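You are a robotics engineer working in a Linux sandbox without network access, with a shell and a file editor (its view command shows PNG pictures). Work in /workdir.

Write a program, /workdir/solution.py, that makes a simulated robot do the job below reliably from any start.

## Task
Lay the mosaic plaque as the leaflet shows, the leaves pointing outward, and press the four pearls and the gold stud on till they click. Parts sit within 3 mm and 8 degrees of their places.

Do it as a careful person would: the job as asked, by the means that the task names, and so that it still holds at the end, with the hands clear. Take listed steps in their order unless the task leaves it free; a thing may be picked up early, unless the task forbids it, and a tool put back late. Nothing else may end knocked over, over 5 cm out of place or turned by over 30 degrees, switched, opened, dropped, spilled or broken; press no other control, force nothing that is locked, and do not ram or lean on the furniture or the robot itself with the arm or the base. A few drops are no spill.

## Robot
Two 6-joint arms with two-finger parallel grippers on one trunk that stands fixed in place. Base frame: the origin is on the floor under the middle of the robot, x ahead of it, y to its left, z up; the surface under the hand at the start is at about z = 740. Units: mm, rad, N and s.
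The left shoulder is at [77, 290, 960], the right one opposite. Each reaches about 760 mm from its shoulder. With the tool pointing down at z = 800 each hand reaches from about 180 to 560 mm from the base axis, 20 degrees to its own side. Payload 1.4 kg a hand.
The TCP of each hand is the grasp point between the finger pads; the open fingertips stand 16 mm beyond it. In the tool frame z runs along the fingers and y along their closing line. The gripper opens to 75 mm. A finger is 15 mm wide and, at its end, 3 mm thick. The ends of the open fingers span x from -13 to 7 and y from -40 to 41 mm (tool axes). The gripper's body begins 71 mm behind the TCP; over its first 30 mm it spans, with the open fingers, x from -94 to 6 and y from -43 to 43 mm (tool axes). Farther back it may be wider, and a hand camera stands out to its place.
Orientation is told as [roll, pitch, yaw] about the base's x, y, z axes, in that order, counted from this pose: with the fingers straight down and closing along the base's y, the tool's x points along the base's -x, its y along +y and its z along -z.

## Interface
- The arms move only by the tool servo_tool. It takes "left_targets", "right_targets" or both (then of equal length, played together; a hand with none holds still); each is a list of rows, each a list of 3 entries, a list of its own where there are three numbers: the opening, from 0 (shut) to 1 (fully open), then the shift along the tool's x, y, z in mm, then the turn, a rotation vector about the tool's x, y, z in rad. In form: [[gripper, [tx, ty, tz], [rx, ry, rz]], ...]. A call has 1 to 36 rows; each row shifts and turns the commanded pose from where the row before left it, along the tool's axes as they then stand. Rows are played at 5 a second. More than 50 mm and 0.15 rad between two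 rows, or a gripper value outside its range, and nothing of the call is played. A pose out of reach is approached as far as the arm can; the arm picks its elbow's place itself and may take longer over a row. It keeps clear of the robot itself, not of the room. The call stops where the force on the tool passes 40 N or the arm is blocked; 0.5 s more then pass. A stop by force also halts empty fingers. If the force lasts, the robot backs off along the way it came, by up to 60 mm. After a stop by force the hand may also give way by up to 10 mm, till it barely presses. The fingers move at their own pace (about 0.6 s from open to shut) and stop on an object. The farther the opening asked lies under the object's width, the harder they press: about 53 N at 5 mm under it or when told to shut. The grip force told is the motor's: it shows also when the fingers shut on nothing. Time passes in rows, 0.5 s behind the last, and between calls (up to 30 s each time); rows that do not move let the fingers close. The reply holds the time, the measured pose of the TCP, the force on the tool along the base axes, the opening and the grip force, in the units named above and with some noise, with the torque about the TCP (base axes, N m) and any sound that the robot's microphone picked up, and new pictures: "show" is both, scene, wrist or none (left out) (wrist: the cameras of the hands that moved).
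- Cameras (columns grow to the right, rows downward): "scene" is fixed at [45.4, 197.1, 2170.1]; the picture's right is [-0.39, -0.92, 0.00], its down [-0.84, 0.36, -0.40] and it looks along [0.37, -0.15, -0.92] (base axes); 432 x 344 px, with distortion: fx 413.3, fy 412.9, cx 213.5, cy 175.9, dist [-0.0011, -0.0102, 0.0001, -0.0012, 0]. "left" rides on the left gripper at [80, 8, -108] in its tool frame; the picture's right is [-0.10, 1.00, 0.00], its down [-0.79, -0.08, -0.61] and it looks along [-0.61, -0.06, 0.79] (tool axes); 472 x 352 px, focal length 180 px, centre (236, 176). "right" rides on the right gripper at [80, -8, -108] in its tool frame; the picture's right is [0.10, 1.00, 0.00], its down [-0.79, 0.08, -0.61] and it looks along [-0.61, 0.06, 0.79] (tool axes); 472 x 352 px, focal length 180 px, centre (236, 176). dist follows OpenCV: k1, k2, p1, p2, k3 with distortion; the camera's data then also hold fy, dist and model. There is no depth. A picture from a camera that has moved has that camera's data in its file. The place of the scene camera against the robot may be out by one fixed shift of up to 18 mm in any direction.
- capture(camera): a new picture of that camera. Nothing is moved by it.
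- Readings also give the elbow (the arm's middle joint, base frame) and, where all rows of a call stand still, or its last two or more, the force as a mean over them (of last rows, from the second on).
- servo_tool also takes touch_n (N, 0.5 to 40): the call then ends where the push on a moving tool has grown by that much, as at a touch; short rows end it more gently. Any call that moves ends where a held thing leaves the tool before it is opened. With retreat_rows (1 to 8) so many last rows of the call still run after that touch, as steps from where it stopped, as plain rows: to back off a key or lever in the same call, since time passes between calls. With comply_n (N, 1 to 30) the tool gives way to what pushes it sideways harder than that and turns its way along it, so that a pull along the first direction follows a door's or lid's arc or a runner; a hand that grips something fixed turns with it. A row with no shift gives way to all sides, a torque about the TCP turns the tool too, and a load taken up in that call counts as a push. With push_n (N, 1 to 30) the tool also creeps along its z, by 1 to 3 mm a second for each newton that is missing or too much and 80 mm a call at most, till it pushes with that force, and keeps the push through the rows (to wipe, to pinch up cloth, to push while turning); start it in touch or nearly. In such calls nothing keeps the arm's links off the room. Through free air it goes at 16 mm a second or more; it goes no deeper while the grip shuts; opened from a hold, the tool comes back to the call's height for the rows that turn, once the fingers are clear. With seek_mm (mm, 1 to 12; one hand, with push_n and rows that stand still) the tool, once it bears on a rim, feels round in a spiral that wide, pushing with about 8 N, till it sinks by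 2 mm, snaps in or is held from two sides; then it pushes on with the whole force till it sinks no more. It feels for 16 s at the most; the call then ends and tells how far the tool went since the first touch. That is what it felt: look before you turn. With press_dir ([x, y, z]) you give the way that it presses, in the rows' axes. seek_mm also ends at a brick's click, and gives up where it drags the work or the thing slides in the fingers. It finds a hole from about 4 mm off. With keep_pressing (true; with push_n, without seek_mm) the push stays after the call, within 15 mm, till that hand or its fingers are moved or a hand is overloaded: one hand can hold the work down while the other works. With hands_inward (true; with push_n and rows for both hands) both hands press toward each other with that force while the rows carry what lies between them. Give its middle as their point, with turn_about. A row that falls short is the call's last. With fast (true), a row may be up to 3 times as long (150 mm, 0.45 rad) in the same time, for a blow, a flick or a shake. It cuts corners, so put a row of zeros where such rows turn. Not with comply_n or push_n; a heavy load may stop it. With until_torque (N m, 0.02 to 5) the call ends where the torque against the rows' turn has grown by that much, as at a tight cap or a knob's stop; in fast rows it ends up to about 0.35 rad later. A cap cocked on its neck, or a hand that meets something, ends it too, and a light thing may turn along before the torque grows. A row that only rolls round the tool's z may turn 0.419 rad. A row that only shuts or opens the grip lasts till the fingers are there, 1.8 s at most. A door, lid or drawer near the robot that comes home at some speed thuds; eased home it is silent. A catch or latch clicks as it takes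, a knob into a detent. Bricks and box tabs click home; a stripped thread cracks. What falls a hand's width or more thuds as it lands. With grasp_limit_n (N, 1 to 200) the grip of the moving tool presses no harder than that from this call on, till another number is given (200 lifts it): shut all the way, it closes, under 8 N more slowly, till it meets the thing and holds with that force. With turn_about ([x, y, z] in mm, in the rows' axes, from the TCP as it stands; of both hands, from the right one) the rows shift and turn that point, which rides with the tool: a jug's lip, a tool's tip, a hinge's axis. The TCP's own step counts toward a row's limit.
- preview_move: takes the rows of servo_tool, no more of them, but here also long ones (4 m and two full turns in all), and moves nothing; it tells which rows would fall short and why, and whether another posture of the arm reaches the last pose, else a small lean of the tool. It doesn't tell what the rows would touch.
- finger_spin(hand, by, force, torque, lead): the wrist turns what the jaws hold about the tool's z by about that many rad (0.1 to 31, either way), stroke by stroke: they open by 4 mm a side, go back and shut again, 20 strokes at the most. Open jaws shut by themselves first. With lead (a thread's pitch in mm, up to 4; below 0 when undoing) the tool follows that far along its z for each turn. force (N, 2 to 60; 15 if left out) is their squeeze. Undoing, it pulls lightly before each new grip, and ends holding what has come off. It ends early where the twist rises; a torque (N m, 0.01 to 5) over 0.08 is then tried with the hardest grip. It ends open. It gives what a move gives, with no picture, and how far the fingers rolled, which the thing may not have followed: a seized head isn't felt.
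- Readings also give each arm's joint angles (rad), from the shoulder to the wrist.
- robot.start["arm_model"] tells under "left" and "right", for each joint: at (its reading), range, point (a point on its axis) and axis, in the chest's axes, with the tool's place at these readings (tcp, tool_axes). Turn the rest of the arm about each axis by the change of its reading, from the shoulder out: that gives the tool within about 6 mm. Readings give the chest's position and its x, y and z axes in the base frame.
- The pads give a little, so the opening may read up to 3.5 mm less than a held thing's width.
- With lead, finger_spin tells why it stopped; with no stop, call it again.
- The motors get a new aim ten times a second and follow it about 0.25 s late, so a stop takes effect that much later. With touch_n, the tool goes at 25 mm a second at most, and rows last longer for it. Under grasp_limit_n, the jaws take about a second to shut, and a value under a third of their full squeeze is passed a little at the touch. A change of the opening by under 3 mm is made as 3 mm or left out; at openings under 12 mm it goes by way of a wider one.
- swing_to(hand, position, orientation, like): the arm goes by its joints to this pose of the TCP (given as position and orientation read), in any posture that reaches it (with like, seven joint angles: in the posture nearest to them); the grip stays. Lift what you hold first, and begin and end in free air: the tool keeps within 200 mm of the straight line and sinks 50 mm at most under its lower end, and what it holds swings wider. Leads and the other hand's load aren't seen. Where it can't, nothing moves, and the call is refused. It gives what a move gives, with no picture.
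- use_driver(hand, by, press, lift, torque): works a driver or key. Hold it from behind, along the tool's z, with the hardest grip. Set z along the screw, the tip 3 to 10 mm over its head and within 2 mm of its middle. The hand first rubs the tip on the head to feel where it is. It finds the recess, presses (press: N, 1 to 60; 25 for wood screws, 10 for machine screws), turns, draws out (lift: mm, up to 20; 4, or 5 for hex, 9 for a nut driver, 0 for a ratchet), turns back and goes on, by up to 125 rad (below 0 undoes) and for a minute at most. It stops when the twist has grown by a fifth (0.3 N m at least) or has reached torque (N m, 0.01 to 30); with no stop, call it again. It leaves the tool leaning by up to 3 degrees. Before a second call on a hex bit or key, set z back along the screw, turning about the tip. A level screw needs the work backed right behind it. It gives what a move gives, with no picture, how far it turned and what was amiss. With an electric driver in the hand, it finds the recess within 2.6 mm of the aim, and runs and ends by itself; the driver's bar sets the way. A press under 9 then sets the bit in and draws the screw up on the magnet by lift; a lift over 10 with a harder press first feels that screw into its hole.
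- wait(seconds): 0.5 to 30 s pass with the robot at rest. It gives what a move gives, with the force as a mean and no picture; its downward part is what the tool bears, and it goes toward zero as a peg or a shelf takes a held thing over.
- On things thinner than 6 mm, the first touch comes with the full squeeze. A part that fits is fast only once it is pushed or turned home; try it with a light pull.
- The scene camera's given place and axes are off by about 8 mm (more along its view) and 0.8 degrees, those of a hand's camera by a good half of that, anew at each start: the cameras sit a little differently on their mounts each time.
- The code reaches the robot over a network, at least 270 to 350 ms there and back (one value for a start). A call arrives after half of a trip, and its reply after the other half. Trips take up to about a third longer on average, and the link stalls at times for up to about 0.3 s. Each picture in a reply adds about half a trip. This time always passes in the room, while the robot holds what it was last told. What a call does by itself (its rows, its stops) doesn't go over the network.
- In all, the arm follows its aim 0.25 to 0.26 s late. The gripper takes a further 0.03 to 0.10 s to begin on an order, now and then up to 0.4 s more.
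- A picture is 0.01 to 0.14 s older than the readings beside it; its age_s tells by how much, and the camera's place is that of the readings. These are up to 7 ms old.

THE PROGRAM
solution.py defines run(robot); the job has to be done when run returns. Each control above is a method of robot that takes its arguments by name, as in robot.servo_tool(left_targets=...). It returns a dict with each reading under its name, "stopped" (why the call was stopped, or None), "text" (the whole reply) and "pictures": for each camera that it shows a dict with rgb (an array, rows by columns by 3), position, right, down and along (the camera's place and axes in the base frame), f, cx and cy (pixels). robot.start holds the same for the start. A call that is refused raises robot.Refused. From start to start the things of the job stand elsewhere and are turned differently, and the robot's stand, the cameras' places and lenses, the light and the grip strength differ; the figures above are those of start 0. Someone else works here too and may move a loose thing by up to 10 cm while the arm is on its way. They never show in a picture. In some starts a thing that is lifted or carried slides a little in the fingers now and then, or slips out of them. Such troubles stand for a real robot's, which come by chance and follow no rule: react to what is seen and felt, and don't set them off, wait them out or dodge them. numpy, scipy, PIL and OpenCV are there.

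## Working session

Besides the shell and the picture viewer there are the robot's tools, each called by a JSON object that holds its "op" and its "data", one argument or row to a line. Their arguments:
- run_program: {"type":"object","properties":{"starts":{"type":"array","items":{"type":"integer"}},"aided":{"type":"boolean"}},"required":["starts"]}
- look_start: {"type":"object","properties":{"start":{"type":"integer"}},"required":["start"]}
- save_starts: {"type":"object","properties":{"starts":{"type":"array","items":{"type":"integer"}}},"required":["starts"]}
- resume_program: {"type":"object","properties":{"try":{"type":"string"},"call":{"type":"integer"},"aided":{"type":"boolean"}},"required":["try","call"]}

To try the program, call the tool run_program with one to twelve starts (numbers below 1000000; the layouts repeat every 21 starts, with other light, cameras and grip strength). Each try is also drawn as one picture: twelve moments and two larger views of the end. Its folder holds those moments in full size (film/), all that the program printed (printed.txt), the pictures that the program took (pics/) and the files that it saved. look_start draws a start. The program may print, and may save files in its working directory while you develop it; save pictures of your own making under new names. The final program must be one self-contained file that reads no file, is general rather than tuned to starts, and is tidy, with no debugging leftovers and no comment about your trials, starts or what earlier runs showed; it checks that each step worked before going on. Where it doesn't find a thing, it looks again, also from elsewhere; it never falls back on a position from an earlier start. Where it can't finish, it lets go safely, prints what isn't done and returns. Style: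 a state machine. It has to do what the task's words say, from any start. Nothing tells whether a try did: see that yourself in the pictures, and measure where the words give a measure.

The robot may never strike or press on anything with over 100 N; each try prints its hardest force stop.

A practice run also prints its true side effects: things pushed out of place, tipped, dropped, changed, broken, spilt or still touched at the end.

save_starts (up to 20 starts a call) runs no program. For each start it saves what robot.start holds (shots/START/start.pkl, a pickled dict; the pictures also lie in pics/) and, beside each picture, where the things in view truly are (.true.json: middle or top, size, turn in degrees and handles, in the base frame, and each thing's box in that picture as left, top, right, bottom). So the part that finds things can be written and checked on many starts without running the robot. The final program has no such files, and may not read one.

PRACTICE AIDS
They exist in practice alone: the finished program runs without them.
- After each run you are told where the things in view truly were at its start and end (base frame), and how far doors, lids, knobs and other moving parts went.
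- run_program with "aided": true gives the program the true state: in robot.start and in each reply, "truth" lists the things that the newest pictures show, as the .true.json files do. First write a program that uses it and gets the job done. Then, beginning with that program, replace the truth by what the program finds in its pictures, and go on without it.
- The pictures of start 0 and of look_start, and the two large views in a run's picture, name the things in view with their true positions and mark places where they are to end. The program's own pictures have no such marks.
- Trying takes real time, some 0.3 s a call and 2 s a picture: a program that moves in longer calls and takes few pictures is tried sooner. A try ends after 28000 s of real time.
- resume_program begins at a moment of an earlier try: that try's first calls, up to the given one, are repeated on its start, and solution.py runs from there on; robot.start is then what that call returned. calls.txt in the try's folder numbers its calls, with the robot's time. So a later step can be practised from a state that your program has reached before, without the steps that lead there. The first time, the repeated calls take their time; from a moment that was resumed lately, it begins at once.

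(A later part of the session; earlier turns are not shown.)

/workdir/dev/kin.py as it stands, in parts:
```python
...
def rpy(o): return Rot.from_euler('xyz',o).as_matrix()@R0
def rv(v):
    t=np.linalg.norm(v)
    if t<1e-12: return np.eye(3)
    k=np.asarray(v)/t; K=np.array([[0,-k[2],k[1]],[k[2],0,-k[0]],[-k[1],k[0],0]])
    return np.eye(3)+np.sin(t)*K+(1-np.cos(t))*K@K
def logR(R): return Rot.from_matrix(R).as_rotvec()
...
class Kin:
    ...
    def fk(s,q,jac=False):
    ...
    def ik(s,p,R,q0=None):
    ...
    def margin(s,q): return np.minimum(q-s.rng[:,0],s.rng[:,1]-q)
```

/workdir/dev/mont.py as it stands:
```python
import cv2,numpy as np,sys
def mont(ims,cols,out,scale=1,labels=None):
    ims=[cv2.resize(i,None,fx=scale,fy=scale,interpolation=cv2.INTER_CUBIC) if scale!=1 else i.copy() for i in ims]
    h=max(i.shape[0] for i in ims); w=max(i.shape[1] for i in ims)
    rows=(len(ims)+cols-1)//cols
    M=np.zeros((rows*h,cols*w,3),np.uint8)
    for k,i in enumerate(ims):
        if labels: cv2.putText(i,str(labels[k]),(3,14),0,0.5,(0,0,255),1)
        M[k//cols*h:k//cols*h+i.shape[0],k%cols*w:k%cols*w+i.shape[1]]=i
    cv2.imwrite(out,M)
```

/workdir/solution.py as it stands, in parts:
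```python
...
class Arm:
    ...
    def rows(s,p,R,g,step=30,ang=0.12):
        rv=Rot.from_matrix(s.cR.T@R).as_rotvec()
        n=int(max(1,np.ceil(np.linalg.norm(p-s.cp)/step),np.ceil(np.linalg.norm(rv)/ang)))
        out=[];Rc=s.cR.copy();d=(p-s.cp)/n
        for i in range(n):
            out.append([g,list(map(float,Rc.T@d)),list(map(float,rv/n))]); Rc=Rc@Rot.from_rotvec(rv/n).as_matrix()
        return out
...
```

```bash
cd /workdir; paste - - < $(ls -d runs/*/ | tail -1)printed.txt | sed 's/left cmd//; s/gap 75.0 None//; s/ q .*//; s/  */ /g' | cut -c1-150
```

```text
 [300.3 138.6 960.7] err [0. 0.2 0. ] [0. 0. 0.] F [0.1, 0.1, 0.2] t 1.3	 dq mrad [ 0. -0. -0. -1. 1. 0.]
 [450. 150. 850.] err [-6.1 -0.8 1.4] [0. 0.4 0. ] F [-7.9, 1.3, -1.0] t 3.6	 dq mrad [ 6. -19. 30. -4. -2. 4.]
 [450. 150. 850.] err [-6.1 -0.8 1.6] [0. 0.29 0. ] F [-2.9, 0.8, 0.4] t 5.2	 dq mrad [ 6. -21. 30. -4. -2. 6.]
 [450. 150. 850.] err [-6. -0.8 1.6] [0. 0.29 0. ] F [-1.9, 0.9, -0.6] t 8.3	 dq mrad [ 6. -19. 30. -4. -2. 6.]
 [451.5 150. 850. ] err [-3.7 -1. 0.7] [-0.11 -0.11 -0. ] F [-3.9, 0.5, -0.5] t 9.4	 dq mrad [ 5. -16. 26. -11. -2. 3.]
 [453. 150. 850.] err [-2.4 -1.3 0. ] [-0.23 -0.23 -0. ] F [-3.2, 1.2, -0.4] t 10.4	 dq mrad [ 2. -13. 23. -14. -2. 2.]
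 [454.5 150. 850. ] err [-1.6 -0.8 0.1] [-0.17 -0.29 -0. ] F [-9.3, 2.5, -1.1] t 11.5	 dq mrad [ 2. -14. 23. -16. -2. 2.]
 [456. 150. 850.] err [-1.8 -1.7 0.3] [-0.06 -0.29 -0. ] F [-12.4, 3.8, -1.2] t 12.8	 dq mrad [ 4. -12. 21. -12. -2. 4.]
 [457.5 150. 850. ] err [-1.5 -1.4 0.3] [-0.17 -0.11 -0. ] F [-9.3, 2.9, -0.2] t 13.9	 dq mrad [ 2. -8. 14. -9. -2. 4.]
 [459. 150. 850.] err [-1.1 -1.4 0.9] [-0.17 -0.23 0.11] F [-3.6, 1.1, -0.4] t 14.9	 dq mrad [ 3. -9. 10. -5. -2. 3.]
 [457.5 150. 850. ] err [-0.1 -1.2 0.7] [-0.17 -0.11 0.11] F [1.3, -1.0, 0.8] t 16.0	 dq mrad [ 2. -2. 1. -2. -2. 2.]
 [456. 150. 850.] err [ 0. -0.8 -0.7] [-0.11 0.11 0. ] F [10.1, -3.5, 0.4] t 17.0	 dq mrad [ 1. 4. -4. 2. -2. 1.]
 [454.5 150. 850. ] err [-1.5 -0.1 -2.4] [ 0.11 0.52 -0. ] F [2.3, -0.5, 0.7] t 18.0	 dq mrad [ 0. 6. 2. 2. -2. 0.]
 [453. 150. 850.] err [-0.8 0.5 -2.5] [0. 0.52 0. ] F [11.7, -3.6, -0.7] t 19.1	 dq mrad [-1. 6. 0. 2. -2. -1.]
 [451.5 150. 850. ] err [-0.5 0.3 -3. ] [ 0.11 0.52 -0. ] F [2.7, -0.6, 0.4] t 20.2	 dq mrad [-2. 12. -5. 3. -2. -2.]
 [450. 150. 850.] err [ 0.3 0.4 -3.3] [ 0.11 0.52 -0. ] F [2.3, -1.4, -0.2] t 21.4	 dq mrad [ -1. 14. -10. 5. -2. -3.]
 [448.5 150. 850. ] err [ 0.7 0.1 -3.3] [ 0.11 0.52 -0.06] F [6.2, -1.1, 0.1] t 22.4	 dq mrad [ -1. 16. -13. 6. -2. -2.]
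 [447. 150. 850.] err [ 0.5 1.5 -2.5] [ 0.11 0.57 -0. ] F [-1.1, 0.3, -1.0] t 23.5	 dq mrad [ -3. 13. -11. 8. -2. -3.]
 [445.5 150. 850. ] err [ 1. 1.7 -2.4] [ 0.11 0.52 -0. ] F [6.5, -1.8, -0.9] t 24.6	 dq mrad [ -4. 14. -14. 9. -2. -4.]
 [444. 150. 850.] err [ 0.3 1.7 -3. ] [ 0.11 0.52 -0.06] F [4.6, -0.8, 0.3] t 25.7	 dq mrad [-4. 13. -9. 6. -2. -5.]
 [445.5 150. 850. ] err [-0.8 2.3 -2.7] [ 0.11 0.57 -0. ] F [1.9, -1.3, 0.5] t 26.7	 dq mrad [-4. 7. -0. 2. -2. -4.]
 [447. 150. 850.] err [-2.2 2.5 -2.7] [ 0.11 0.57 -0. ] F [-0.7, -0.2, -1.3] t 27.8	 dq mrad [-5. 1. 11. -3. -2. -3.]
 [448.5 150. 850. ] err [-0.1 1. 0.5] [-0.11 0. 0. ] F [-7.2, 2.5, -1.5] t 28.8	 dq mrad [-2. -3. 3. -1. -2. -2.]
 [450. 150. 850.] err [-0.2 1.3 0.7] [-0.11 -0.11 0.11] F [-6.6, 1.9, -0.8] t 29.9	 dq mrad [-3. -5. 7. -4. -2. -1.]
 [450. 151.5 850. ] err [0.1 0.3 1.2] [-0.23 -0.17 0.11] F [8.0, -3.6, -0.2] t 31.0	 dq mrad [-2. -5. 3. -4. -2. 0.]
 [450. 153. 850.] err [ 0.1 -1.1 0.6] [-0.11 -0.11 0.11] F [-0.7, -0.3, 0.6] t 32.1	 dq mrad [ 1. -2. -1. -0. -2. 1.]
 [450. 154.5 850. ] err [ 0.9 -0.7 0.6] [-0.11 -0.11 0.11] F [-1.2, -0.2, 1.0] t 33.2	 dq mrad [-1. -0. -4. 1. -2. 1.]
 [450. 156. 850.] err [-0.2 -1.1 -0.1] [-0.11 -0. 0.11] F [0.1, -0.4, 0.1] t 34.3	 dq mrad [ 1. 2. -3. 1. -2. 2.]
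 [450. 157.5 850. ] err [ 0. -1.9 -0.2] [-0.11 0.11 0.11] F [1.3, -0.7, 0.4] t 35.3	 dq mrad [ 4. 4. -5. 2. -2. 4.]
 [450. 159. 850.] err [ 0. -1. -0.4] [0. 0.11 0. ] F [5.4, -3.3, 0.7] t 36.4	 dq mrad [ 2. 4. -7. 4. -2. 4.]
 [450. 157.5 850. ] err [-0.4 -0.6 -0.7] [0. 0.17 0. ] F [1.9, -1.1, 0.4] t 37.5	 dq mrad [ 1. 4. -3. 2. -2. 1.]
 [450. 156. 850.] err [-0.2 0.7 -0.4] [0. 0.17 0. ] F [-2.6, 0.6, -0.1] t 38.5	 dq mrad [-2. 2. -3. 5. -2. -3.]
 [450. 154.5 850. ] err [-0.1 1.7 -0.1] [ 0. 0.17 -0.11] F [-2.4, 0.5, 0.1] t 39.6	 dq mrad [-5. -0. 1. 1. -2. -6.]
 [450. 153. 850.] err [-0.4 2.1 0.1] [ 0. 0.17 -0.11] F [-2.6, 0.8, -0.7] t 40.6	 dq mrad [-6. -2. 4. -0. -2. -6.]
 [450. 151.5 850. ] err [-0.8 2.5 0. ] [ 0. 0.17 -0.11] F [-7.3, 3.4, 0.0] t 41.7	 dq mrad [-5. -5. 8. -2. -2. -7.]
 [450. 150. 850.] err [-1.6 1.4 0. ] [ 0. 0.17 -0.11] F [-1.9, 1.2, 0.4] t 42.7	 dq mrad [-3. -7. 12. -4. -2. -5.]
 [450. 148.5 850. ] err [-0.5 1.6 0.9] [-0.11 0. -0.11] F [-2.6, 1.1, 0.3] t 43.8	 dq mrad [-3. -5. 8. -3. -2. -4.]
 [450. 147. 850.] err [0.2 0.6 0.9] [-0.11 -0.11 -0.11] F [-3.6, 2.2, -0.2] t 44.8	 dq mrad [-2. -2. 1. -0. -2. -4.]
 [450. 145.5 850. ] err [0. 1.1 0.9] [-0.11 -0.11 -0.11] F [-2.6, 2.0, 0.0] t 45.9	 dq mrad [-3. -5. 5. -2. -2. -5.]
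 [450. 144. 850.] err [-0.6 0.9 0.7] [-0.23 -0.11 -0.11] F [-2.9, 0.6, -0.1] t 47.0	 dq mrad [-3. -7. 9. -4. -2. -5.]
 [450. 145.5 850. ] err [-0.4 -0.1 0.7] [-0.11 -0.11 -0.11] F [-3.0, 1.6, -0.2] t 48.1	 dq mrad [-0. -5. 5. -2. -2. -2.]
 [450. 147. 850.] err [ 0.1 -0.7 1. ] [-0.11 -0.11 -0. ] F [-3.1, 0.8, -0.2] t 49.2	 dq mrad [ 1. -2. -1. -0. -2. 1.]
 [450. 148.5 850. ] err [-0.5 -1.1 -0.1] [-0.11 -0. 0.06] F [4.6, -2.1, 0.8] t 50.3	 dq mrad [ 1. -2. 4. -3. -2. 3.]
 [450. 150. 850.] err [-0.6 -1.6 -0.3] [-0.11 -0. 0.06] F [1.8, -0.8, 0.8] t 51.4	 dq mrad [ 2. 0. 0. -1. -2. 4.]
 [450. 150. 851.5] err [-1.1 -1.5 -1.7] [-0. 0.17 0.11] F [-2.5, -0.6, 0.0] t 52.4	 dq mrad [ 2. 4. 2. -2. -2. 4.]
 [450. 150. 853.] err [-1.7 -0.3 -2.5] [-0. 0.4 0.11] F [-0.4, 0.2, -0.8] t 53.5	 dq mrad [ 0. 3. 5. -2. -2. 2.]
 [450. 150. 854.5] err [-2. 0.2 -3.6] [0.11 0.46 0.11] F [-1.7, 0.3, -1.7] t 54.5	 dq mrad [ 0. 4. 8. -3. -2. 0.]
 [450. 150. 856.] err [-1.1 -0.1 -3.5] [-0. 0.4 0.11] F [-0.5, -0.1, -1.1] t 55.6	 dq mrad [ 0. 7. 3. -3. -2. 2.]
 [450. 150. 857.5] err [-0.9 -0.3 -4.1] [-0. 0.4 0.11] F [-1.6, -0.2, -0.4] t 56.7	 dq mrad [ 0. 9. 3. -5. -2. 2.]
 [450. 150. 859.] err [-0.9 -0.1 -4.4] [0.11 0.46 0.11] F [0.0, 0.5, -1.4] t 57.8	 dq mrad [ 0. 10. 2. -3. -2. 0.]
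 [450. 150. 857.5] err [-0.9 -0.1 -3. ] [0.11 0.46 0.11] F [0.3, -0.5, -0.4] t 58.9	 dq mrad [ 0. 9. -2. 1. -2. 0.]
 [450. 150. 856.] err [-1.1 0.2 -2.5] [-0. 0.4 0.11] F [2.1, -0.8, 0.0] t 59.9	 dq mrad [ 0. 5. 1. 0. -2. 0.]
 [450. 150. 854.5] err [-1.4 0.1 -1.7] [0.11 0.46 0.11] F [3.2, -0.7, 0.3] t 61.0	 dq mrad [ 0. 4. 2. 2. -2. 0.]
 [450. 150. 853.] err [-1.2 0.1 -0.2] [-0. 0.4 0.11] F [1.3, -0.4, -0.2] t 62.1	 dq mrad [ 0. 3. -2. 7. -2. 0.]
 [450. 150. 851.5] err [-0.2 -0.4 0.6] [-0.11 0.06 0.11] F [2.0, -1.1, 0.8] t 63.1	 dq mrad [ 0. 2. -5. 5. -2. 0.]
 [450. 150. 850.] err [ 0.1 -0.5 1.6] [-0.11 0.06 0.11] F [0.7, -0.6, 0.1] t 64.2	 dq mrad [ 0. 0. -7. 6. -2. 0.]
 [450. 150. 848.5] err [ 0.8 -0.6 2.7] [-0.11 -0.11 0.11] F [-1.8, 0.7, 1.5] t 65.3	 dq mrad [ 0. 1. -10. 8. -2. 0.]
 [450. 150. 847.] err [ 0.4 -0.9 2.2] [-0.11 -0.11 -0. ] F [-1.2, -0.5, 1.4] t 66.3	 dq mrad [ 0. -3. -5. 4. -2. 2.]
 [450. 150. 845.5] err [ 0.5 -1. 2.7] [-0.11 0. 0. ] F [-1.4, 0.1, 0.1] t 67.3	 dq mrad [ 0. -0. -8. 8. -2. 2.]
 [450. 150. 844.] err [ 1.2 -0.8 3.6] [-0.17 -0.17 0.11] F [0.0, -0.1, 1.8] t 68.4	 dq mrad [ 0. -2. -12. 11. -2. 0.]
 [450. 150. 845.5] err [ 0.7 -1.1 1.9] [-0.11 -0.11 -0. ] F [-1.2, 1.1, -0.1] t 69.5	 dq mrad [ 0. -0. -8. 6. -2. 2.]
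 [450. 150. 847.] err [ 0.5 -1.3 0.4] [-0.11 -0.11 -0. ] F [-0.6, -0.1, 0.0] t 70.5	 dq mrad [ 0. 1. -3. 1. -2. 0.]
 [450. 150. 848.5] err [-0.1 -0.3 -0.6] [-0.11 -0. 0.11] F [1.1, -1.1, -1.0] t 71.6	 dq mrad [ 0. 3. 1. -1. -2. 0.]
 [450. 150. 850.] err [-0.9 0.1 -1.7] [-0. 0.29 0.11] F [-8.6, 2.0, -1.2] t 72.7	 dq mrad [ 0. 5. 0. -1. -2. 0.]
 [480. 150. 850.] err [ 1.8 -2.6 3.6] [-0.29 -0.57 0.11] F [-5.2, 1.5, 0.3] t 73.7	 dq mrad [ 3. -4. -10. 3. -2. 5.]
 [450. 150. 850.] err [-0.1 0.9 -2.7] [ 0. 0.29 -0.11] F [2.3, -1.1, -0.2] t 75.6	 dq mrad [-3. 7. 0. -2. -2. -3.]
 [450. 180. 850.] err [-0.9 0.2 -3.9] [0.11 0.52 0.11] F [6.2, -2.0, -0.8] t 76.6	 dq mrad [ 1. 9. 1. -2. -2. 1.]
 [450. 150. 850.] err [-0.5 2.4 1.6] [-0.23 -0.17 -0.11] F [-2.5, 1.0, 0.4] t 78.4	 dq mrad [ -5. -12. 14. -7. -2. -7.]
 [450. 150. 880.] err [-3.7 3.7 -3.5] [ 0.12 0.69 -0.12] F [0.3, -0.3, -2.8] t 79.5	 dq mrad [-5. -6. 27. -9. -2. -8.]
 [450. 150. 850.] err [-0.1 1.8 4. ] [-0.11 0. -0.11] F [-3.4, 1.5, -0.8] t 81.4	 dq mrad [-5. -9. -2. 8. -2. -5.]
 [420. 150. 850.] err [ 1.7 0.3 -1.5] [ 0. 0.17 -0.11] F [10.8, -3.5, 0.8] t 82.5	 dq mrad [ -3. 11. -11. 4. -2. -5.]
 [450. 150. 850.] err [ 0.3 -0.9 0.7] [-0.11 -0. 0.11] F [-3.3, 0.8, -0.5] t 84.3	 dq mrad [ 0. 2. -7. 5. -2. 2.]
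 [450. 120. 850.] err [ 1.4 -1.1 1.1] [-0.11 0. -0.11] F [-10.9, 3.7, -1.7] t 85.4	 dq mrad [ -0. 6. -16. 8. -2. -0.]
 [450. 150. 850.] err [-0.9 -2.8 -1.6] [0.11 0.52 0.06] F [7.6, -4.3, 0.3] t 87.3	 dq mrad [ 6. 12. -12. 8. -2. 7.]
 [450. 150. 820.] err [ 0.5 -2.9 4.2] [-0.23 -0.29 0.06] F [-6.0, 1.8, 0.4] t 88.4	 dq mrad [ 4. -8. -6. 6. -2. 6.]
 [450. 150. 850.] err [-2. -0.6 -4.1] [0.11 0.52 0.11] F [0.1, -0.5, -1.4] t 90.2	 dq mrad [ 2. 7. 7. -4. -2. 4.]
```

```bash
cd /workdir; cat > dev/lib1.py <<'EOF'
class Arm:
    def __init__(s,robot,side):
        s.r=robot; s.side=side; s.K=Kin(robot.start,side); s.take(robot.start); s.cp=s.p.copy(); s.cR=s.R.copy(); s.g=1.0
    def take(s,r):
        s.last=r; s.p=np.array(r[s.side+'_position'],float); s.R=rpy(r[s.side+'_orientation']); s.q=np.array(r[s.side+'_joint angles'])[J]
    def line(s,p,R,step=30,ang=0.12,frm=None):
        p0,R0_=frm or (s.cp,s.cR)
        v=logR(R@R0_.T); n=int(max(1,np.ceil(np.linalg.norm(p-p0)/step),np.ceil(np.linalg.norm(v)/ang)))
        return [(p0+(p-p0)*(i+1)/n, rv(v*(i+1)/n)@R0_) for i in range(n)]
    def play(s,poses,g=None,show='none',**kw):
        g=s.g if g is None else g; rows=[]
        for p,R in poses:
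            rows.append([g,list(map(float,s.cR.T@(p-s.cp))),list(map(float,logR(s.cR.T@R)))]); s.cp=np.array(p,float); s.cR=R
        while rows:
            r=s.r.servo_tool(**{s.side+'_targets':rows[:36]},show=show if len(rows)<=36 else 'none',**kw); rows=rows[36:]
        s.g=g; s.take(r); return r
    def dith(s,p,R,amps,A):
        q,ok=s.K.ik(p,R,s.q); p0,R0_=s.K.fk(q); out=[]
        for a in amps:
            p1,R1=s.K.fk(q+a*A); out.append((p+p1-p0,R1@R0_.T@R))
        return out
EOF
(cat dev/kin.py dev/lib1.py; cat <<'EOF'
def run(robot):
    L=Arm(robot,'left'); K=L.K; rng=np.random.default_rng(0)
    A=np.array([6,16,-20,10,8,8])*1e-3
    alt=lambda n,a0,a1,rep=1:[x for k in range(n) for x in [(-1)**k*(a0+(a1-a0)*k/(n-1))]*rep]+[0]
    pats={'none':[0],'a6':alt(6,1.5,0.4),'a10':alt(10,1.5,0.3),'b10':alt(10,2.5,0.4),'c6':alt(6,1.5,0.4,2),'c10':alt(10,1.3,0.4,2),'d20':alt(20,2,0.2)}
    log=[]
    for it in range(8):
        p=np.array([rng.uniform(380,560),rng.uniform(0,200),830]); R=rpy([0,-rng.uniform(0.3,0.5),rng.uniform(-0.8,0.2)])
        for k,am in pats.items():
            d=rng.normal(size=3); d*=25/np.linalg.norm(d)
            P=L.line(p+d,rv(rng.normal(size=3)*0.04)@R); P+=L.line(p,R,frm=P[-1])+L.dith(p,R,am,A)
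            r=L.play(P); q,ok=K.ik(p,R,L.q); log.append((it,k,L.p-p,logR(L.R@R.T),L.q-q,'reach' in r['text']))
    pickle.dump(log,open('log.pkl','wb'))
EOF
) > solution.py
```

```text
(no output)
```

{"op": "run_program", "data": {
  "starts": [0,1,2]
}}

```text
start 0: the program ran to its end; ended at 216 s after 56 calls; force stops 0; side effects: none; picture: runs/005_start0/film.png
truly, at the start (base frame, mm): plaque base middle [494.0, 46.0, 755.0], turned -89.0 degrees; mosaic lattice middle [595.0, 290.0, 762.0], turned -90.0 degrees; daisy tile middle [419.0, -119.0, 754.0], turned 130.0 degrees; daisy tile middle [461.0, -283.0, 756.0], turned 0.0 degrees; daisy tile middle [704.0, -292.0, 753.0], turned 47.0 degrees; daisy tile middle [593.0, -151.0, 756.0], turned -7.0 degrees; leaf tile middle [286.0, -273.0, 748.0], turned 44.0 degrees; leaf tile middle [527.0, -349.0, 756.0], turned -92.0 degrees; leaf tile middle [593.0, -283.0, 756.0], turned -85.0 degrees; leaf tile middle [659.0, -217.0, 756.0], turned -95.0 degrees; clover tile middle [461.0, -217.0, 756.0], turned -84.0 degrees; clover tile middle [403.0, -364.0, 748.0], turned -62.0 degrees; clover tile middle [693.0, -106.0, 753.0], turned 46.0 degrees; clover tile middle [664.0, -390.0, 755.0], turned 114.0 degrees; pegged tile middle [527.0, -283.0, 760.0], turned -91.0 degrees; corner pearl middle [478.0, 376.0, 755.0], turned 25.0 degrees
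truly, at the end (base frame, mm): plaque base middle [494.0, 46.0, 755.0], turned -89.0 degrees; mosaic lattice middle [595.0, 290.0, 762.0], turned -90.0 degrees; daisy tile middle [419.0, -119.0, 754.0], turned 130.0 degrees; daisy tile middle [461.0, -283.0, 756.0], turned 0.0 degrees; daisy tile middle [704.0, -292.0, 753.0], turned 47.0 degrees; daisy tile middle [593.0, -151.0, 756.0], turned -7.0 degrees; leaf tile middle [286.0, -273.0, 748.0], turned 44.0 degrees; leaf tile middle [527.0, -349.0, 756.0], turned -92.0 degrees; leaf tile middle [593.0, -283.0, 756.0], turned -85.0 degrees; leaf tile middle [659.0, -217.0, 756.0], turned -95.0 degrees; clover tile middle [461.0, -217.0, 756.0], turned -84.0 degrees; clover tile middle [403.0, -364.0, 748.0], turned -62.0 degrees; clover tile middle [693.0, -106.0, 753.0], turned 46.0 degrees; clover tile middle [664.0, -390.0, 755.0], turned 114.0 degrees; pegged tile middle [527.0, -283.0, 760.0], turned -91.0 degrees; corner pearl middle [478.0, 376.0, 755.0], turned 25.0 degrees

start 1: the program ran to its end; ended at 212 s after 56 calls; force stops 0; side effects: none; picture: runs/005_start1/film.png
truly, at the start (base frame, mm): plaque base middle [507.0, 74.0, 755.0], turned -93.0 degrees; mosaic lattice middle [593.0, 345.0, 762.0], turned -83.0 degrees; daisy tile middle [527.0, -167.0, 756.0], turned 7.0 degrees; daisy tile middle [415.0, -307.0, 753.0], turned 145.0 degrees; daisy tile middle [673.0, -270.0, 756.0], turned -114.0 degrees; daisy tile middle [593.0, -101.0, 756.0], turned -7.0 degrees; leaf tile middle [363.0, -144.0, 748.0], turned 61.0 degrees; leaf tile middle [527.0, -299.0, 756.0], turned -92.0 degrees; leaf tile middle [593.0, -233.0, 756.0], turned -85.0 degrees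; leaf tile middle [669.0, -126.0, 756.0], turned -109.0 degrees; clover tile middle [461.0, -167.0, 756.0], turned -84.0 degrees; clover tile middle [350.0, -229.0, 748.0], turned 16.0 degrees; clover tile middle [527.0, -101.0, 756.0], turned -84.0 degrees; clover tile middle [593.0, -167.0, 756.0], turned 180.0 degrees; pegged tile middle [527.0, -233.0, 760.0], turned -91.0 degrees; corner pearl middle [447.0, 405.0, 755.0], turned -173.0 degrees
truly, at the end (base frame, mm): plaque base middle [507.0, 74.0, 755.0], turned -93.0 degrees; mosaic lattice middle [593.0, 345.0, 762.0], turned -83.0 degrees; daisy tile middle [527.0, -167.0, 756.0], turned 7.0 degrees; daisy tile middle [415.0, -307.0, 753.0], turned 145.0 degrees; daisy tile middle [673.0, -270.0, 756.0], turned -114.0 degrees; daisy tile middle [593.0, -101.0, 756.0], turned -7.0 degrees; leaf tile middle [363.0, -144.0, 748.0], turned 61.0 degrees; leaf tile middle [527.0, -299.0, 756.0], turned -92.0 degrees; leaf tile middle [593.0, -233.0, 756.0], turned -85.0 degrees; leaf tile middle [669.0, -126.0, 756.0], turned -109.0 degrees; clover tile middle [461.0, -167.0, 756.0], turned -84.0 degrees; clover tile middle [350.0, -229.0, 748.0], turned 16.0 degrees; clover tile middle [527.0, -101.0, 756.0], turned -84.0 degrees; clover tile middle [593.0, -167.0, 756.0], turned 180.0 degrees; pegged tile middle [527.0, -233.0, 760.0], turned -91.0 degrees; corner pearl middle [447.0, 405.0, 755.0], turned -173.0 degrees

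start 2: the program ran to its end; ended at 217 s after 56 calls; force stops 0; side effects: none; picture: runs/005_start2/film.png
truly, at the start (base frame, mm): plaque base middle [407.0, 136.0, 755.0], turned 102.0 degrees; mosaic lattice middle [545.0, 390.0, 762.0], turned -90.0 degrees; daisy tile middle [477.0, -117.0, 756.0], turned 7.0 degrees; daisy tile middle [411.0, -183.0, 756.0], turned 0.0 degrees; daisy tile middle [596.0, -265.0, 756.0], turned -4.0 degrees; daisy tile middle [543.0, -51.0, 756.0], turned -7.0 degrees; leaf tile middle [368.0, -43.0, 754.0], turned -149.0 degrees; leaf tile middle [493.0, -257.0, 756.0], turned -83.0 degrees; leaf tile middle [543.0, -183.0, 756.0], turned -85.0 degrees; leaf tile middle [624.0, -109.0, 756.0], turned -164.0 degrees; clover tile middle [275.0, -126.0, 748.0], turned -139.0 degrees; clover tile middle [411.0, -249.0, 756.0], turned -179.0 degrees; clover tile middle [477.0, -51.0, 756.0], turned -84.0 degrees; clover tile middle [543.0, -117.0, 756.0], turned 180.0 degrees; pegged tile middle [629.0, -187.0, 760.0], turned 104.0 degrees; corner pearl middle [428.0, 454.0, 755.0], turned -165.0 degrees
truly, at the end (base frame, mm): plaque base middle [407.0, 136.0, 755.0], turned 102.0 degrees; mosaic lattice middle [545.0, 390.0, 762.0], turned -90.0 degrees; daisy tile middle [477.0, -117.0, 756.0], turned 7.0 degrees; daisy tile middle [411.0, -183.0, 756.0], turned 0.0 degrees; daisy tile middle [596.0, -265.0, 756.0], turned -4.0 degrees; daisy tile middle [543.0, -51.0, 756.0], turned -7.0 degrees; leaf tile middle [368.0, -43.0, 754.0], turned -149.0 degrees; leaf tile middle [493.0, -257.0, 756.0], turned -83.0 degrees; leaf tile middle [543.0, -183.0, 756.0], turned -85.0 degrees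; leaf tile middle [624.0, -109.0, 756.0], turned -164.0 degrees; clover tile middle [275.0, -126.0, 748.0], turned -139.0 degrees; clover tile middle [411.0, -249.0, 756.0], turned -179.0 degrees; clover tile middle [477.0, -51.0, 756.0], turned -84.0 degrees; clover tile middle [543.0, -117.0, 756.0], turned 180.0 degrees; pegged tile middle [629.0, -187.0, 760.0], turned 104.0 degrees; corner pearl middle [428.0, 454.0, 755.0], turned -165.0 degrees
```

```bash
cd /workdir; python3 -c "
import pickle,glob,numpy as np
np.set_printoptions(precision=1,suppress=True,linewidth=200)
for f in sorted(glob.glob('runs/*/log.pkl'))[-3:]:
    L=pickle.load(open(f,'rb')); print(f,sum(x[5] for x in L))
    for k in dict.fromkeys(x[1] for x in L):
        e=np.array([x[2] for x in L if x[1]==k]); q=np.array([x[4] for x in L if x[1]==k])*1000
        print(k,e.mean(0),e.std(0),q.mean(0),q.std(0))
"
```

```text
runs/005_start0/log.pkl 0
none [-0.3 -0.2 -2.9] [1.7 1.9 2.3] [ 0.9  8.3 -2.3 -1.4  1.   1.1] [ 4.3  9.8 11.4  8.5  4.5  4. ]
a6 [-0.5 -0.3 -1.6] [0.3 0.8 1.1] [ 1.   3.1  1.3 -2.2  1.3  1.1] [1.8 2.4 1.9 2.8 0.9 1.9]
a10 [-0.7 -0.2 -0.9] [0.7 0.6 1. ] [ 1.   1.1  2.2 -1.3  0.7  1.3] [1.9 3.7 3.2 2.6 1.7 2. ]
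b10 [-0.8  0.1 -1.8] [0.7 0.6 0.6] [ 0.   1.3  5.5 -4.7 -0.6  2. ] [1.6 2.7 5.  2.7 2.  2.1]
c6 [-0.6 -0.2 -1.2] [0.7 0.7 1.3] [ 0.1  1.4  2.8 -2.9 -1.3  1. ] [1.9 3.2 4.5 3.6 2.4 2.2]
c10 [-0.5 -0.3 -1.2] [0.7 0.6 0.8] [ 0.3  2.4  0.6 -0.7 -1.7  1.1] [1.4 1.9 4.2 3.9 1.4 2.3]
d20 [-0.4 -0.2 -1.4] [0.5 0.4 0.9] [ 0.3  2.4  1.5 -1.9 -0.2  1.3] [1.2 2.4 3.2 2.1 1.5 2.5]
runs/005_start1/log.pkl 0
none [-0.   0.  -1.8] [1.4 1.4 2.9] [ 0.6  5.4 -2.3  0.   0.2  0.7] [3.  8.4 8.  8.1 3.9 4.7]
a6 [-0.4 -0.6 -0.9] [0.5 0.6 1.2] [ 0.8  3.1 -1.3 -0.1 -0.9  1.6] [1.5 2.2 4.  4.  1.8 2. ]
a10 [-0.2 -1.  -0.9] [0.6 0.4 0.5] [ 1.2  3.1 -1.6 -0.4 -1.1  1.9] [1.2 2.1 3.4 3.4 2.  1.3]
b10 [-0.1 -0.5 -1. ] [0.5 0.8 0.8] [ 0.5  3.5 -1.4 -0.5 -1.3  1.9] [1.5 1.9 3.1 2.9 1.3 2.3]
c6 [-0.5 -0.6 -0.7] [0.4 0.9 0.9] [ 1.2  0.6  1.8 -2.5  0.2  1.2] [1.3 3.2 6.1 5.6 1.4 1.2]
c10 [-0.4 -0.3 -0.8] [0.9 0.8 1.2] [ 0.6  0.6  1.7 -2.  -1.6  0.6] [1.5 3.1 4.5 2.9 1.8 1.8]
d20 [-0.4 -0.4 -0.9] [0.4 0.5 1. ] [ 0.3  1.9 -0.2 -0.2 -1.4  1.7] [1.3 2.8 4.9 3.5 1.2 2.4]
runs/005_start2/log.pkl 0
none [-1.1 -0.7 -1.5] [0.9 1.6 2.4] [ 2.2  0.6  5.8 -4.7  0.1  2.5] [2.4 6.7 6.5 6.5 2.5 5.8]
a6 [-0.9 -0.1 -1.2] [0.5 1.1 0.4] [ 1.4  0.6  4.3 -2.8 -0.4  1.7] [1.8 0.7 1.5 3.4 1.5 2.1]
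a10 [-0.3 -0.4 -0.4] [0.5 0.4 1. ] [ 0.8  0.7  1.4 -1.4  0.4  2.5] [1.4 2.8 2.7 3.1 1.5 1.9]
b10 [-0.5 -0.1 -0.6] [0.3 0.5 0.9] [ 0.7 -0.6  5.  -3.8 -0.4  1. ] [1.9 2.7 2.9 1.8 1.1 1.7]
c6 [-0.9  0.4 -1.3] [0.6 0.8 0.9] [-0.1  0.7  4.5 -2.4  0.2  1.2] [1.9 3.  4.4 4.  1.  2.4]
c10 [-0.9  0.1 -1.4] [0.6 0.7 0.9] [ 0.4 -0.1  6.3 -4.8  0.1 -0. ] [1.4 1.5 2.7 2.7 1.7 1.7]
d20 [-0.5 -0.3 -0.6] [0.5 0.7 0.6] [ 0.7 -0.7  3.5 -3.9 -0.9  1.7] [1.2 2.5 2.7 2.  1.2 1.9]
```

```bash
cd /workdir
(cat dev/kin.py dev/lib1.py; cat <<'EOF'
def toolR(lean,head): return rpy([0,-np.radians(lean),np.radians(head)])
def run(robot):
    rng=np.random.default_rng(1)
    T=robot.start['truth']; T=T['things'] if isinstance(T,dict) else T
    g=lambda n:[np.array(t['centre']) for t in T if t['name']==n]
    base=g('plaque base')[0]; lat=g('mosaic lattice')[0]
    log=[]; arms={s:Arm(robot,s) for s in('left','right')}
    def view(A,c,zr,n,gs=(1,),back=(30,130)):
        k=0;tries=0
        while k<n and tries<3000:
            tries+=1
            sh=A.K.pt[0]; rad=np.degrees(np.arctan2(c[1]-sh[1],c[0]-sh[0]))
            head=rad+rng.uniform(-75,75); lean=rng.uniform(-5,36); R=toolR(lean,head)
            hv=np.array([np.cos(np.radians(head)),np.sin(np.radians(head)),0])
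            z=rng.uniform(*zr); p=c+rng.uniform(-25,25,3); p[2]=z
            p=p+hv*(rng.uniform(10,70)-(z-760)*np.tan(np.radians(np.clip(lean+12,0,45))))
            if p[0]>640 or p[0]<270: continue
            q,ok=A.K.ik(p,R)
            if not ok or A.K.margin(q).min()<0.08: continue
            up=np.array([0,0,max(0,850-z)]); 
            P=A.line(A.cp+np.array([0,0,max(0,850-A.cp[2])]),A.cR,45,0.14); P+=A.line(p+up,R,45,0.14,frm=P[-1]); P+=A.line(p,R,frm=P[-1])
            q=A.q; good=True
            for pp,RR in P:
                q,ok=A.K.ik(pp,RR,q); good&=ok and A.K.margin(q).min()>0.03
            if not good: continue
            r=A.play(P+A.dith(p,R,[1.5,-1.2,1,-.8,.6,-.4,0,0],np.array([6,16,-20,10,8,8])*1e-3),g=gs[k%len(gs)],show='wrist')
            log.append((A.side,p,R,r)); k+=1
    L,Rr=arms['left'],arms['right']
    Rr.play(Rr.line(np.array([300,-400,950.]),toolR(0,0)))
    view(L,lat,(810,930),8); view(L,lat+[-150,0,0],(795,830),6,(1,.6,.3)); view(L,base,(810,960),14,(1,.6,.3,0))
    L.play(L.line(np.array([300,350,950.]),toolR(0,0)))
    view(Rr,base,(810,960),10,(1,.6,.3,0))
    for n in ['pegged tile','leaf tile','daisy tile','clover tile']:
        c=min(g(n),key=lambda c:np.linalg.norm(c-g('pegged tile')[0])); view(Rr,c,(795,820),5)
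    view(Rr,g('pegged tile')[0],(850,960),6)
    pickle.dump((robot.start,log),open('log.pkl','wb'))
EOF
) > solution.py
```

```text
(no output)
```

{"op": "run_program", "data": {
  "starts": [0,4,15],
  "aided": true
}}

```text
start 0: the program ran to its end; ended at 302 s after 66 calls; force stops 0; side effects: none; picture: runs/006_start0/film.png
truly, at the start (base frame, mm): plaque base middle [494.0, 46.0, 755.0], turned -89.0 degrees; mosaic lattice middle [595.0, 290.0, 762.0], turned -90.0 degrees; daisy tile middle [419.0, -119.0, 754.0], turned 130.0 degrees; daisy tile middle [461.0, -283.0, 756.0], turned 0.0 degrees; daisy tile middle [704.0, -292.0, 753.0], turned 47.0 degrees; daisy tile middle [593.0, -151.0, 756.0], turned -7.0 degrees; leaf tile middle [286.0, -273.0, 748.0], turned 44.0 degrees; leaf tile middle [527.0, -349.0, 756.0], turned -92.0 degrees; leaf tile middle [593.0, -283.0, 756.0], turned -85.0 degrees; leaf tile middle [659.0, -217.0, 756.0], turned -95.0 degrees; clover tile middle [461.0, -217.0, 756.0], turned -84.0 degrees; clover tile middle [403.0, -364.0, 748.0], turned -62.0 degrees; clover tile middle [693.0, -106.0, 753.0], turned 46.0 degrees; clover tile middle [664.0, -390.0, 755.0], turned 114.0 degrees; pegged tile middle [527.0, -283.0, 760.0], turned -91.0 degrees; corner pearl middle [478.0, 376.0, 755.0], turned 25.0 degrees
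truly, at the end (base frame, mm): plaque base middle [494.0, 46.0, 755.0], turned -89.0 degrees; mosaic lattice middle [595.0, 290.0, 762.0], turned -90.0 degrees; daisy tile middle [419.0, -119.0, 754.0], turned 130.0 degrees; daisy tile middle [461.0, -283.0, 756.0], turned 0.0 degrees; daisy tile middle [704.0, -292.0, 753.0], turned 47.0 degrees; daisy tile middle [593.0, -151.0, 756.0], turned -7.0 degrees; leaf tile middle [286.0, -273.0, 748.0], turned 44.0 degrees; leaf tile middle [527.0, -349.0, 756.0], turned -92.0 degrees; leaf tile middle [593.0, -283.0, 756.0], turned -85.0 degrees; leaf tile middle [659.0, -217.0, 756.0], turned -95.0 degrees; clover tile middle [461.0, -217.0, 756.0], turned -84.0 degrees; clover tile middle [403.0, -364.0, 748.0], turned -62.0 degrees; clover tile middle [693.0, -106.0, 753.0], turned 46.0 degrees; clover tile middle [664.0, -390.0, 755.0], turned 114.0 degrees; pegged tile middle [527.0, -283.0, 760.0], turned -91.0 degrees; corner pearl middle [478.0, 376.0, 755.0], turned 25.0 degrees

start 4: the program ran to its end; ended at 299 s after 66 calls; force stops 0; side effects: none; picture: runs/006_start4/film.png
truly, at the start (base frame, mm): plaque base middle [502.0, 73.0, 755.0], turned -90.0 degrees; mosaic lattice middle [597.0, 346.0, 762.0], turned -88.0 degrees; daisy tile middle [527.0, -167.0, 756.0], turned 7.0 degrees; daisy tile middle [461.0, -233.0, 756.0], turned 0.0 degrees; daisy tile middle [680.0, -311.0, 756.0], turned -16.0 degrees; daisy tile middle [598.0, -73.0, 756.0], turned -97.0 degrees; leaf tile middle [284.0, -197.0, 748.0], turned 149.0 degrees; leaf tile middle [576.0, -324.0, 756.0], turned 116.0 degrees; leaf tile middle [593.0, -233.0, 756.0], turned -85.0 degrees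; leaf tile middle [659.0, -167.0, 756.0], turned -95.0 degrees; clover tile middle [427.0, -143.0, 756.0], turned -30.0 degrees; clover tile middle [461.0, -299.0, 756.0], turned -179.0 degrees; clover tile middle [684.0, -77.0, 756.0], turned -50.0 degrees; clover tile middle [593.0, -167.0, 756.0], turned 180.0 degrees; pegged tile middle [527.0, -233.0, 760.0], turned -91.0 degrees; corner pearl middle [457.0, 418.0, 755.0], turned -178.0 degrees
truly, at the end (base frame, mm): plaque base middle [502.0, 73.0, 755.0], turned -90.0 degrees; mosaic lattice middle [597.0, 346.0, 762.0], turned -88.0 degrees; daisy tile middle [527.0, -167.0, 756.0], turned 7.0 degrees; daisy tile middle [461.0, -233.0, 756.0], turned 0.0 degrees; daisy tile middle [680.0, -311.0, 756.0], turned -16.0 degrees; daisy tile middle [598.0, -73.0, 756.0], turned -97.0 degrees; leaf tile middle [284.0, -197.0, 748.0], turned 149.0 degrees; leaf tile middle [576.0, -324.0, 756.0], turned 116.0 degrees; leaf tile middle [593.0, -233.0, 756.0], turned -85.0 degrees; leaf tile middle [659.0, -167.0, 756.0], turned -95.0 degrees; clover tile middle [427.0, -143.0, 756.0], turned -30.0 degrees; clover tile middle [461.0, -299.0, 756.0], turned -179.0 degrees; clover tile middle [684.0, -77.0, 756.0], turned -50.0 degrees; clover tile middle [593.0, -167.0, 756.0], turned 180.0 degrees; pegged tile middle [527.0, -233.0, 760.0], turned -91.0 degrees; corner pearl middle [459.0, 366.0, 755.0], turned -178.0 degrees

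start 15: the program ran to its end; ended at 287 s after 66 calls; force stops 0; side effects: none; picture: runs/006_start15/film.png
truly, at the start (base frame, mm): plaque base middle [483.0, -9.0, 755.0], turned -4.0 degrees; mosaic lattice middle [544.0, 242.0, 762.0], turned -90.0 degrees; daisy tile middle [477.0, -264.0, 756.0], turned 3.0 degrees; daisy tile middle [407.0, -326.0, 756.0], turned -4.0 degrees; daisy tile middle [493.0, -415.0, 756.0], turned 133.0 degrees; daisy tile middle [575.0, -173.0, 756.0], turned 138.0 degrees; leaf tile middle [268.0, -244.0, 748.0], turned 72.0 degrees; leaf tile middle [605.0, -406.0, 756.0], turned -97.0 degrees; leaf tile middle [538.0, -335.0, 756.0], turned -89.0 degrees; leaf tile middle [630.0, -273.0, 756.0], turned -101.0 degrees; clover tile middle [411.0, -260.0, 756.0], turned -88.0 degrees; clover tile middle [337.0, -423.0, 748.0], turned -48.0 degrees; clover tile middle [481.0, -198.0, 756.0], turned -87.0 degrees; clover tile middle [543.0, -269.0, 756.0], turned 176.0 degrees; pegged tile middle [472.0, -330.0, 760.0], turned -95.0 degrees; corner pearl middle [407.0, 319.0, 755.0], turned -180.0 degrees
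truly, at the end (base frame, mm): plaque base middle [483.0, -9.0, 755.0], turned -4.0 degrees; mosaic lattice middle [544.0, 242.0, 762.0], turned -90.0 degrees; daisy tile middle [477.0, -264.0, 756.0], turned 3.0 degrees; daisy tile middle [407.0, -326.0, 756.0], turned -4.0 degrees; daisy tile middle [493.0, -415.0, 756.0], turned 133.0 degrees; daisy tile middle [575.0, -173.0, 756.0], turned 138.0 degrees; leaf tile middle [268.0, -244.0, 748.0], turned 72.0 degrees; leaf tile middle [605.0, -406.0, 756.0], turned -97.0 degrees; leaf tile middle [538.0, -335.0, 756.0], turned -89.0 degrees; leaf tile middle [630.0, -273.0, 756.0], turned -101.0 degrees; clover tile middle [411.0, -260.0, 756.0], turned -88.0 degrees; clover tile middle [337.0, -423.0, 748.0], turned -48.0 degrees; clover tile middle [481.0, -198.0, 756.0], turned -87.0 degrees; clover tile middle [543.0, -269.0, 756.0], turned 176.0 degrees; pegged tile middle [472.0, -330.0, 760.0], turned -95.0 degrees; corner pearl middle [407.0, 319.0, 755.0], turned -180.0 degrees
```

```bash
cd /workdir; ls -d runs/*; python3 -c "
import pickle,cv2,sys
sys.path.insert(0,'dev')
from mont import *
S,L=pickle.load(open('runs/006_start0/log.pkl','rb'))
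print(len(L), [i for i,x in enumerate(L) if 'reach' in x[3]['text']])
ims=[cv2.rotate(x[3]['pictures'][x[0]]['rgb'][:,:,::-1].copy(),cv2.ROTATE_180)[100:] for x in L]
mont(ims,8,'v/a.png',0.5,list(range(len(ims))))
"
```

```text
runs/002_start1
runs/003_start0
runs/004_start0
runs/005_start0
runs/005_start1
runs/005_start2
runs/006_start0
runs/006_start15
runs/006_start4
64 []
```

View /workdir/v/a.png

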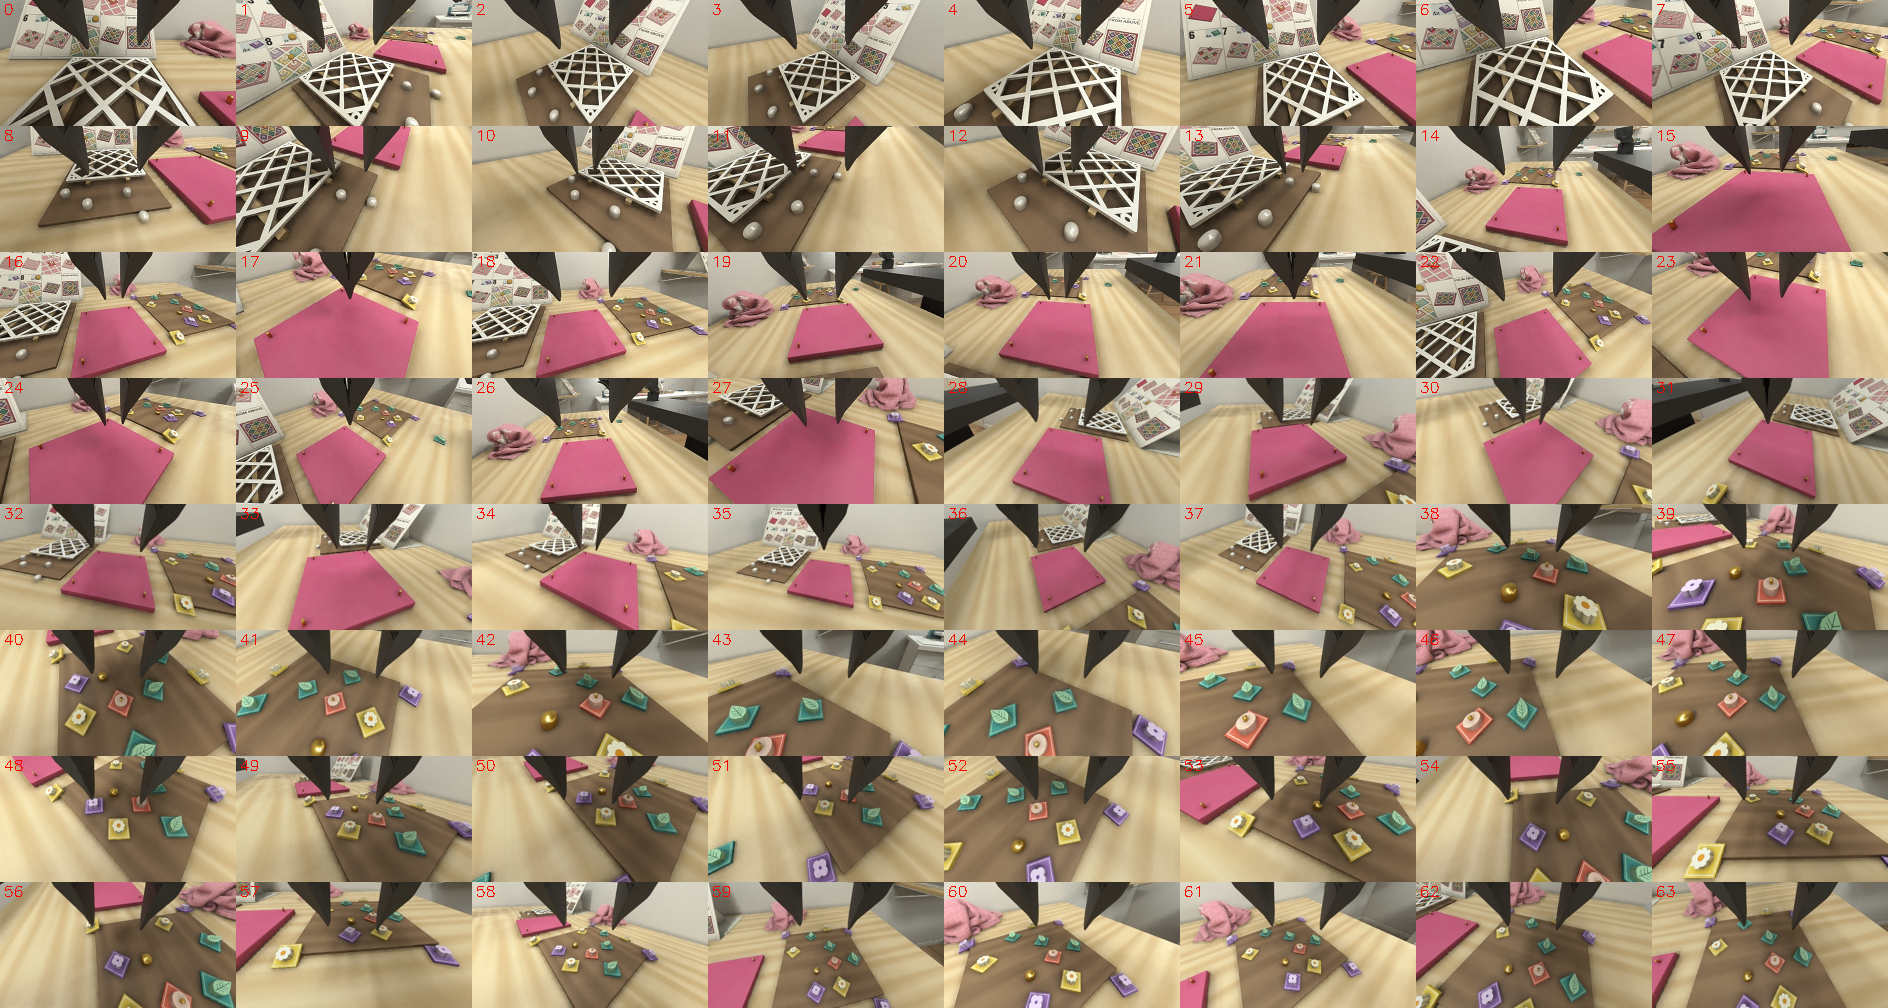

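```bash
cd /workdir; python3 -c "
import pickle,cv2,sys
sys.path.insert(0,'dev')
from mont import *
S,L=pickle.load(open('runs/006_start0/log.pkl','rb'))
ims=[cv2.rotate(x[3]['pictures'][x[0]]['rgb'][:,:,::-1].copy(),cv2.ROTATE_180)[100:] for x in L]
def crop(i,x,y,r=45):
    x=2*(x-236*(i%8)); y=2*(y-126*(i//8)); return cv2.getRectSubPix(ims[i],(2*r,2*r),(x,y))
C=[crop(38,1583,610),crop(38,1508,594),crop(39,1770,588),crop(39,1691,594),crop(45,1246,724),crop(46,1522,713),crop(44,1003,720),crop(52,1013,866),crop(12,1071,231),crop(13,1265,217),crop(15,1672,226),crop(12,1126,215),crop(42,548,719),crop(55,1704,858),crop(6,1600,80)]
mont(C,5,'v/a.png',4)
"
```

```text
(no output)
```

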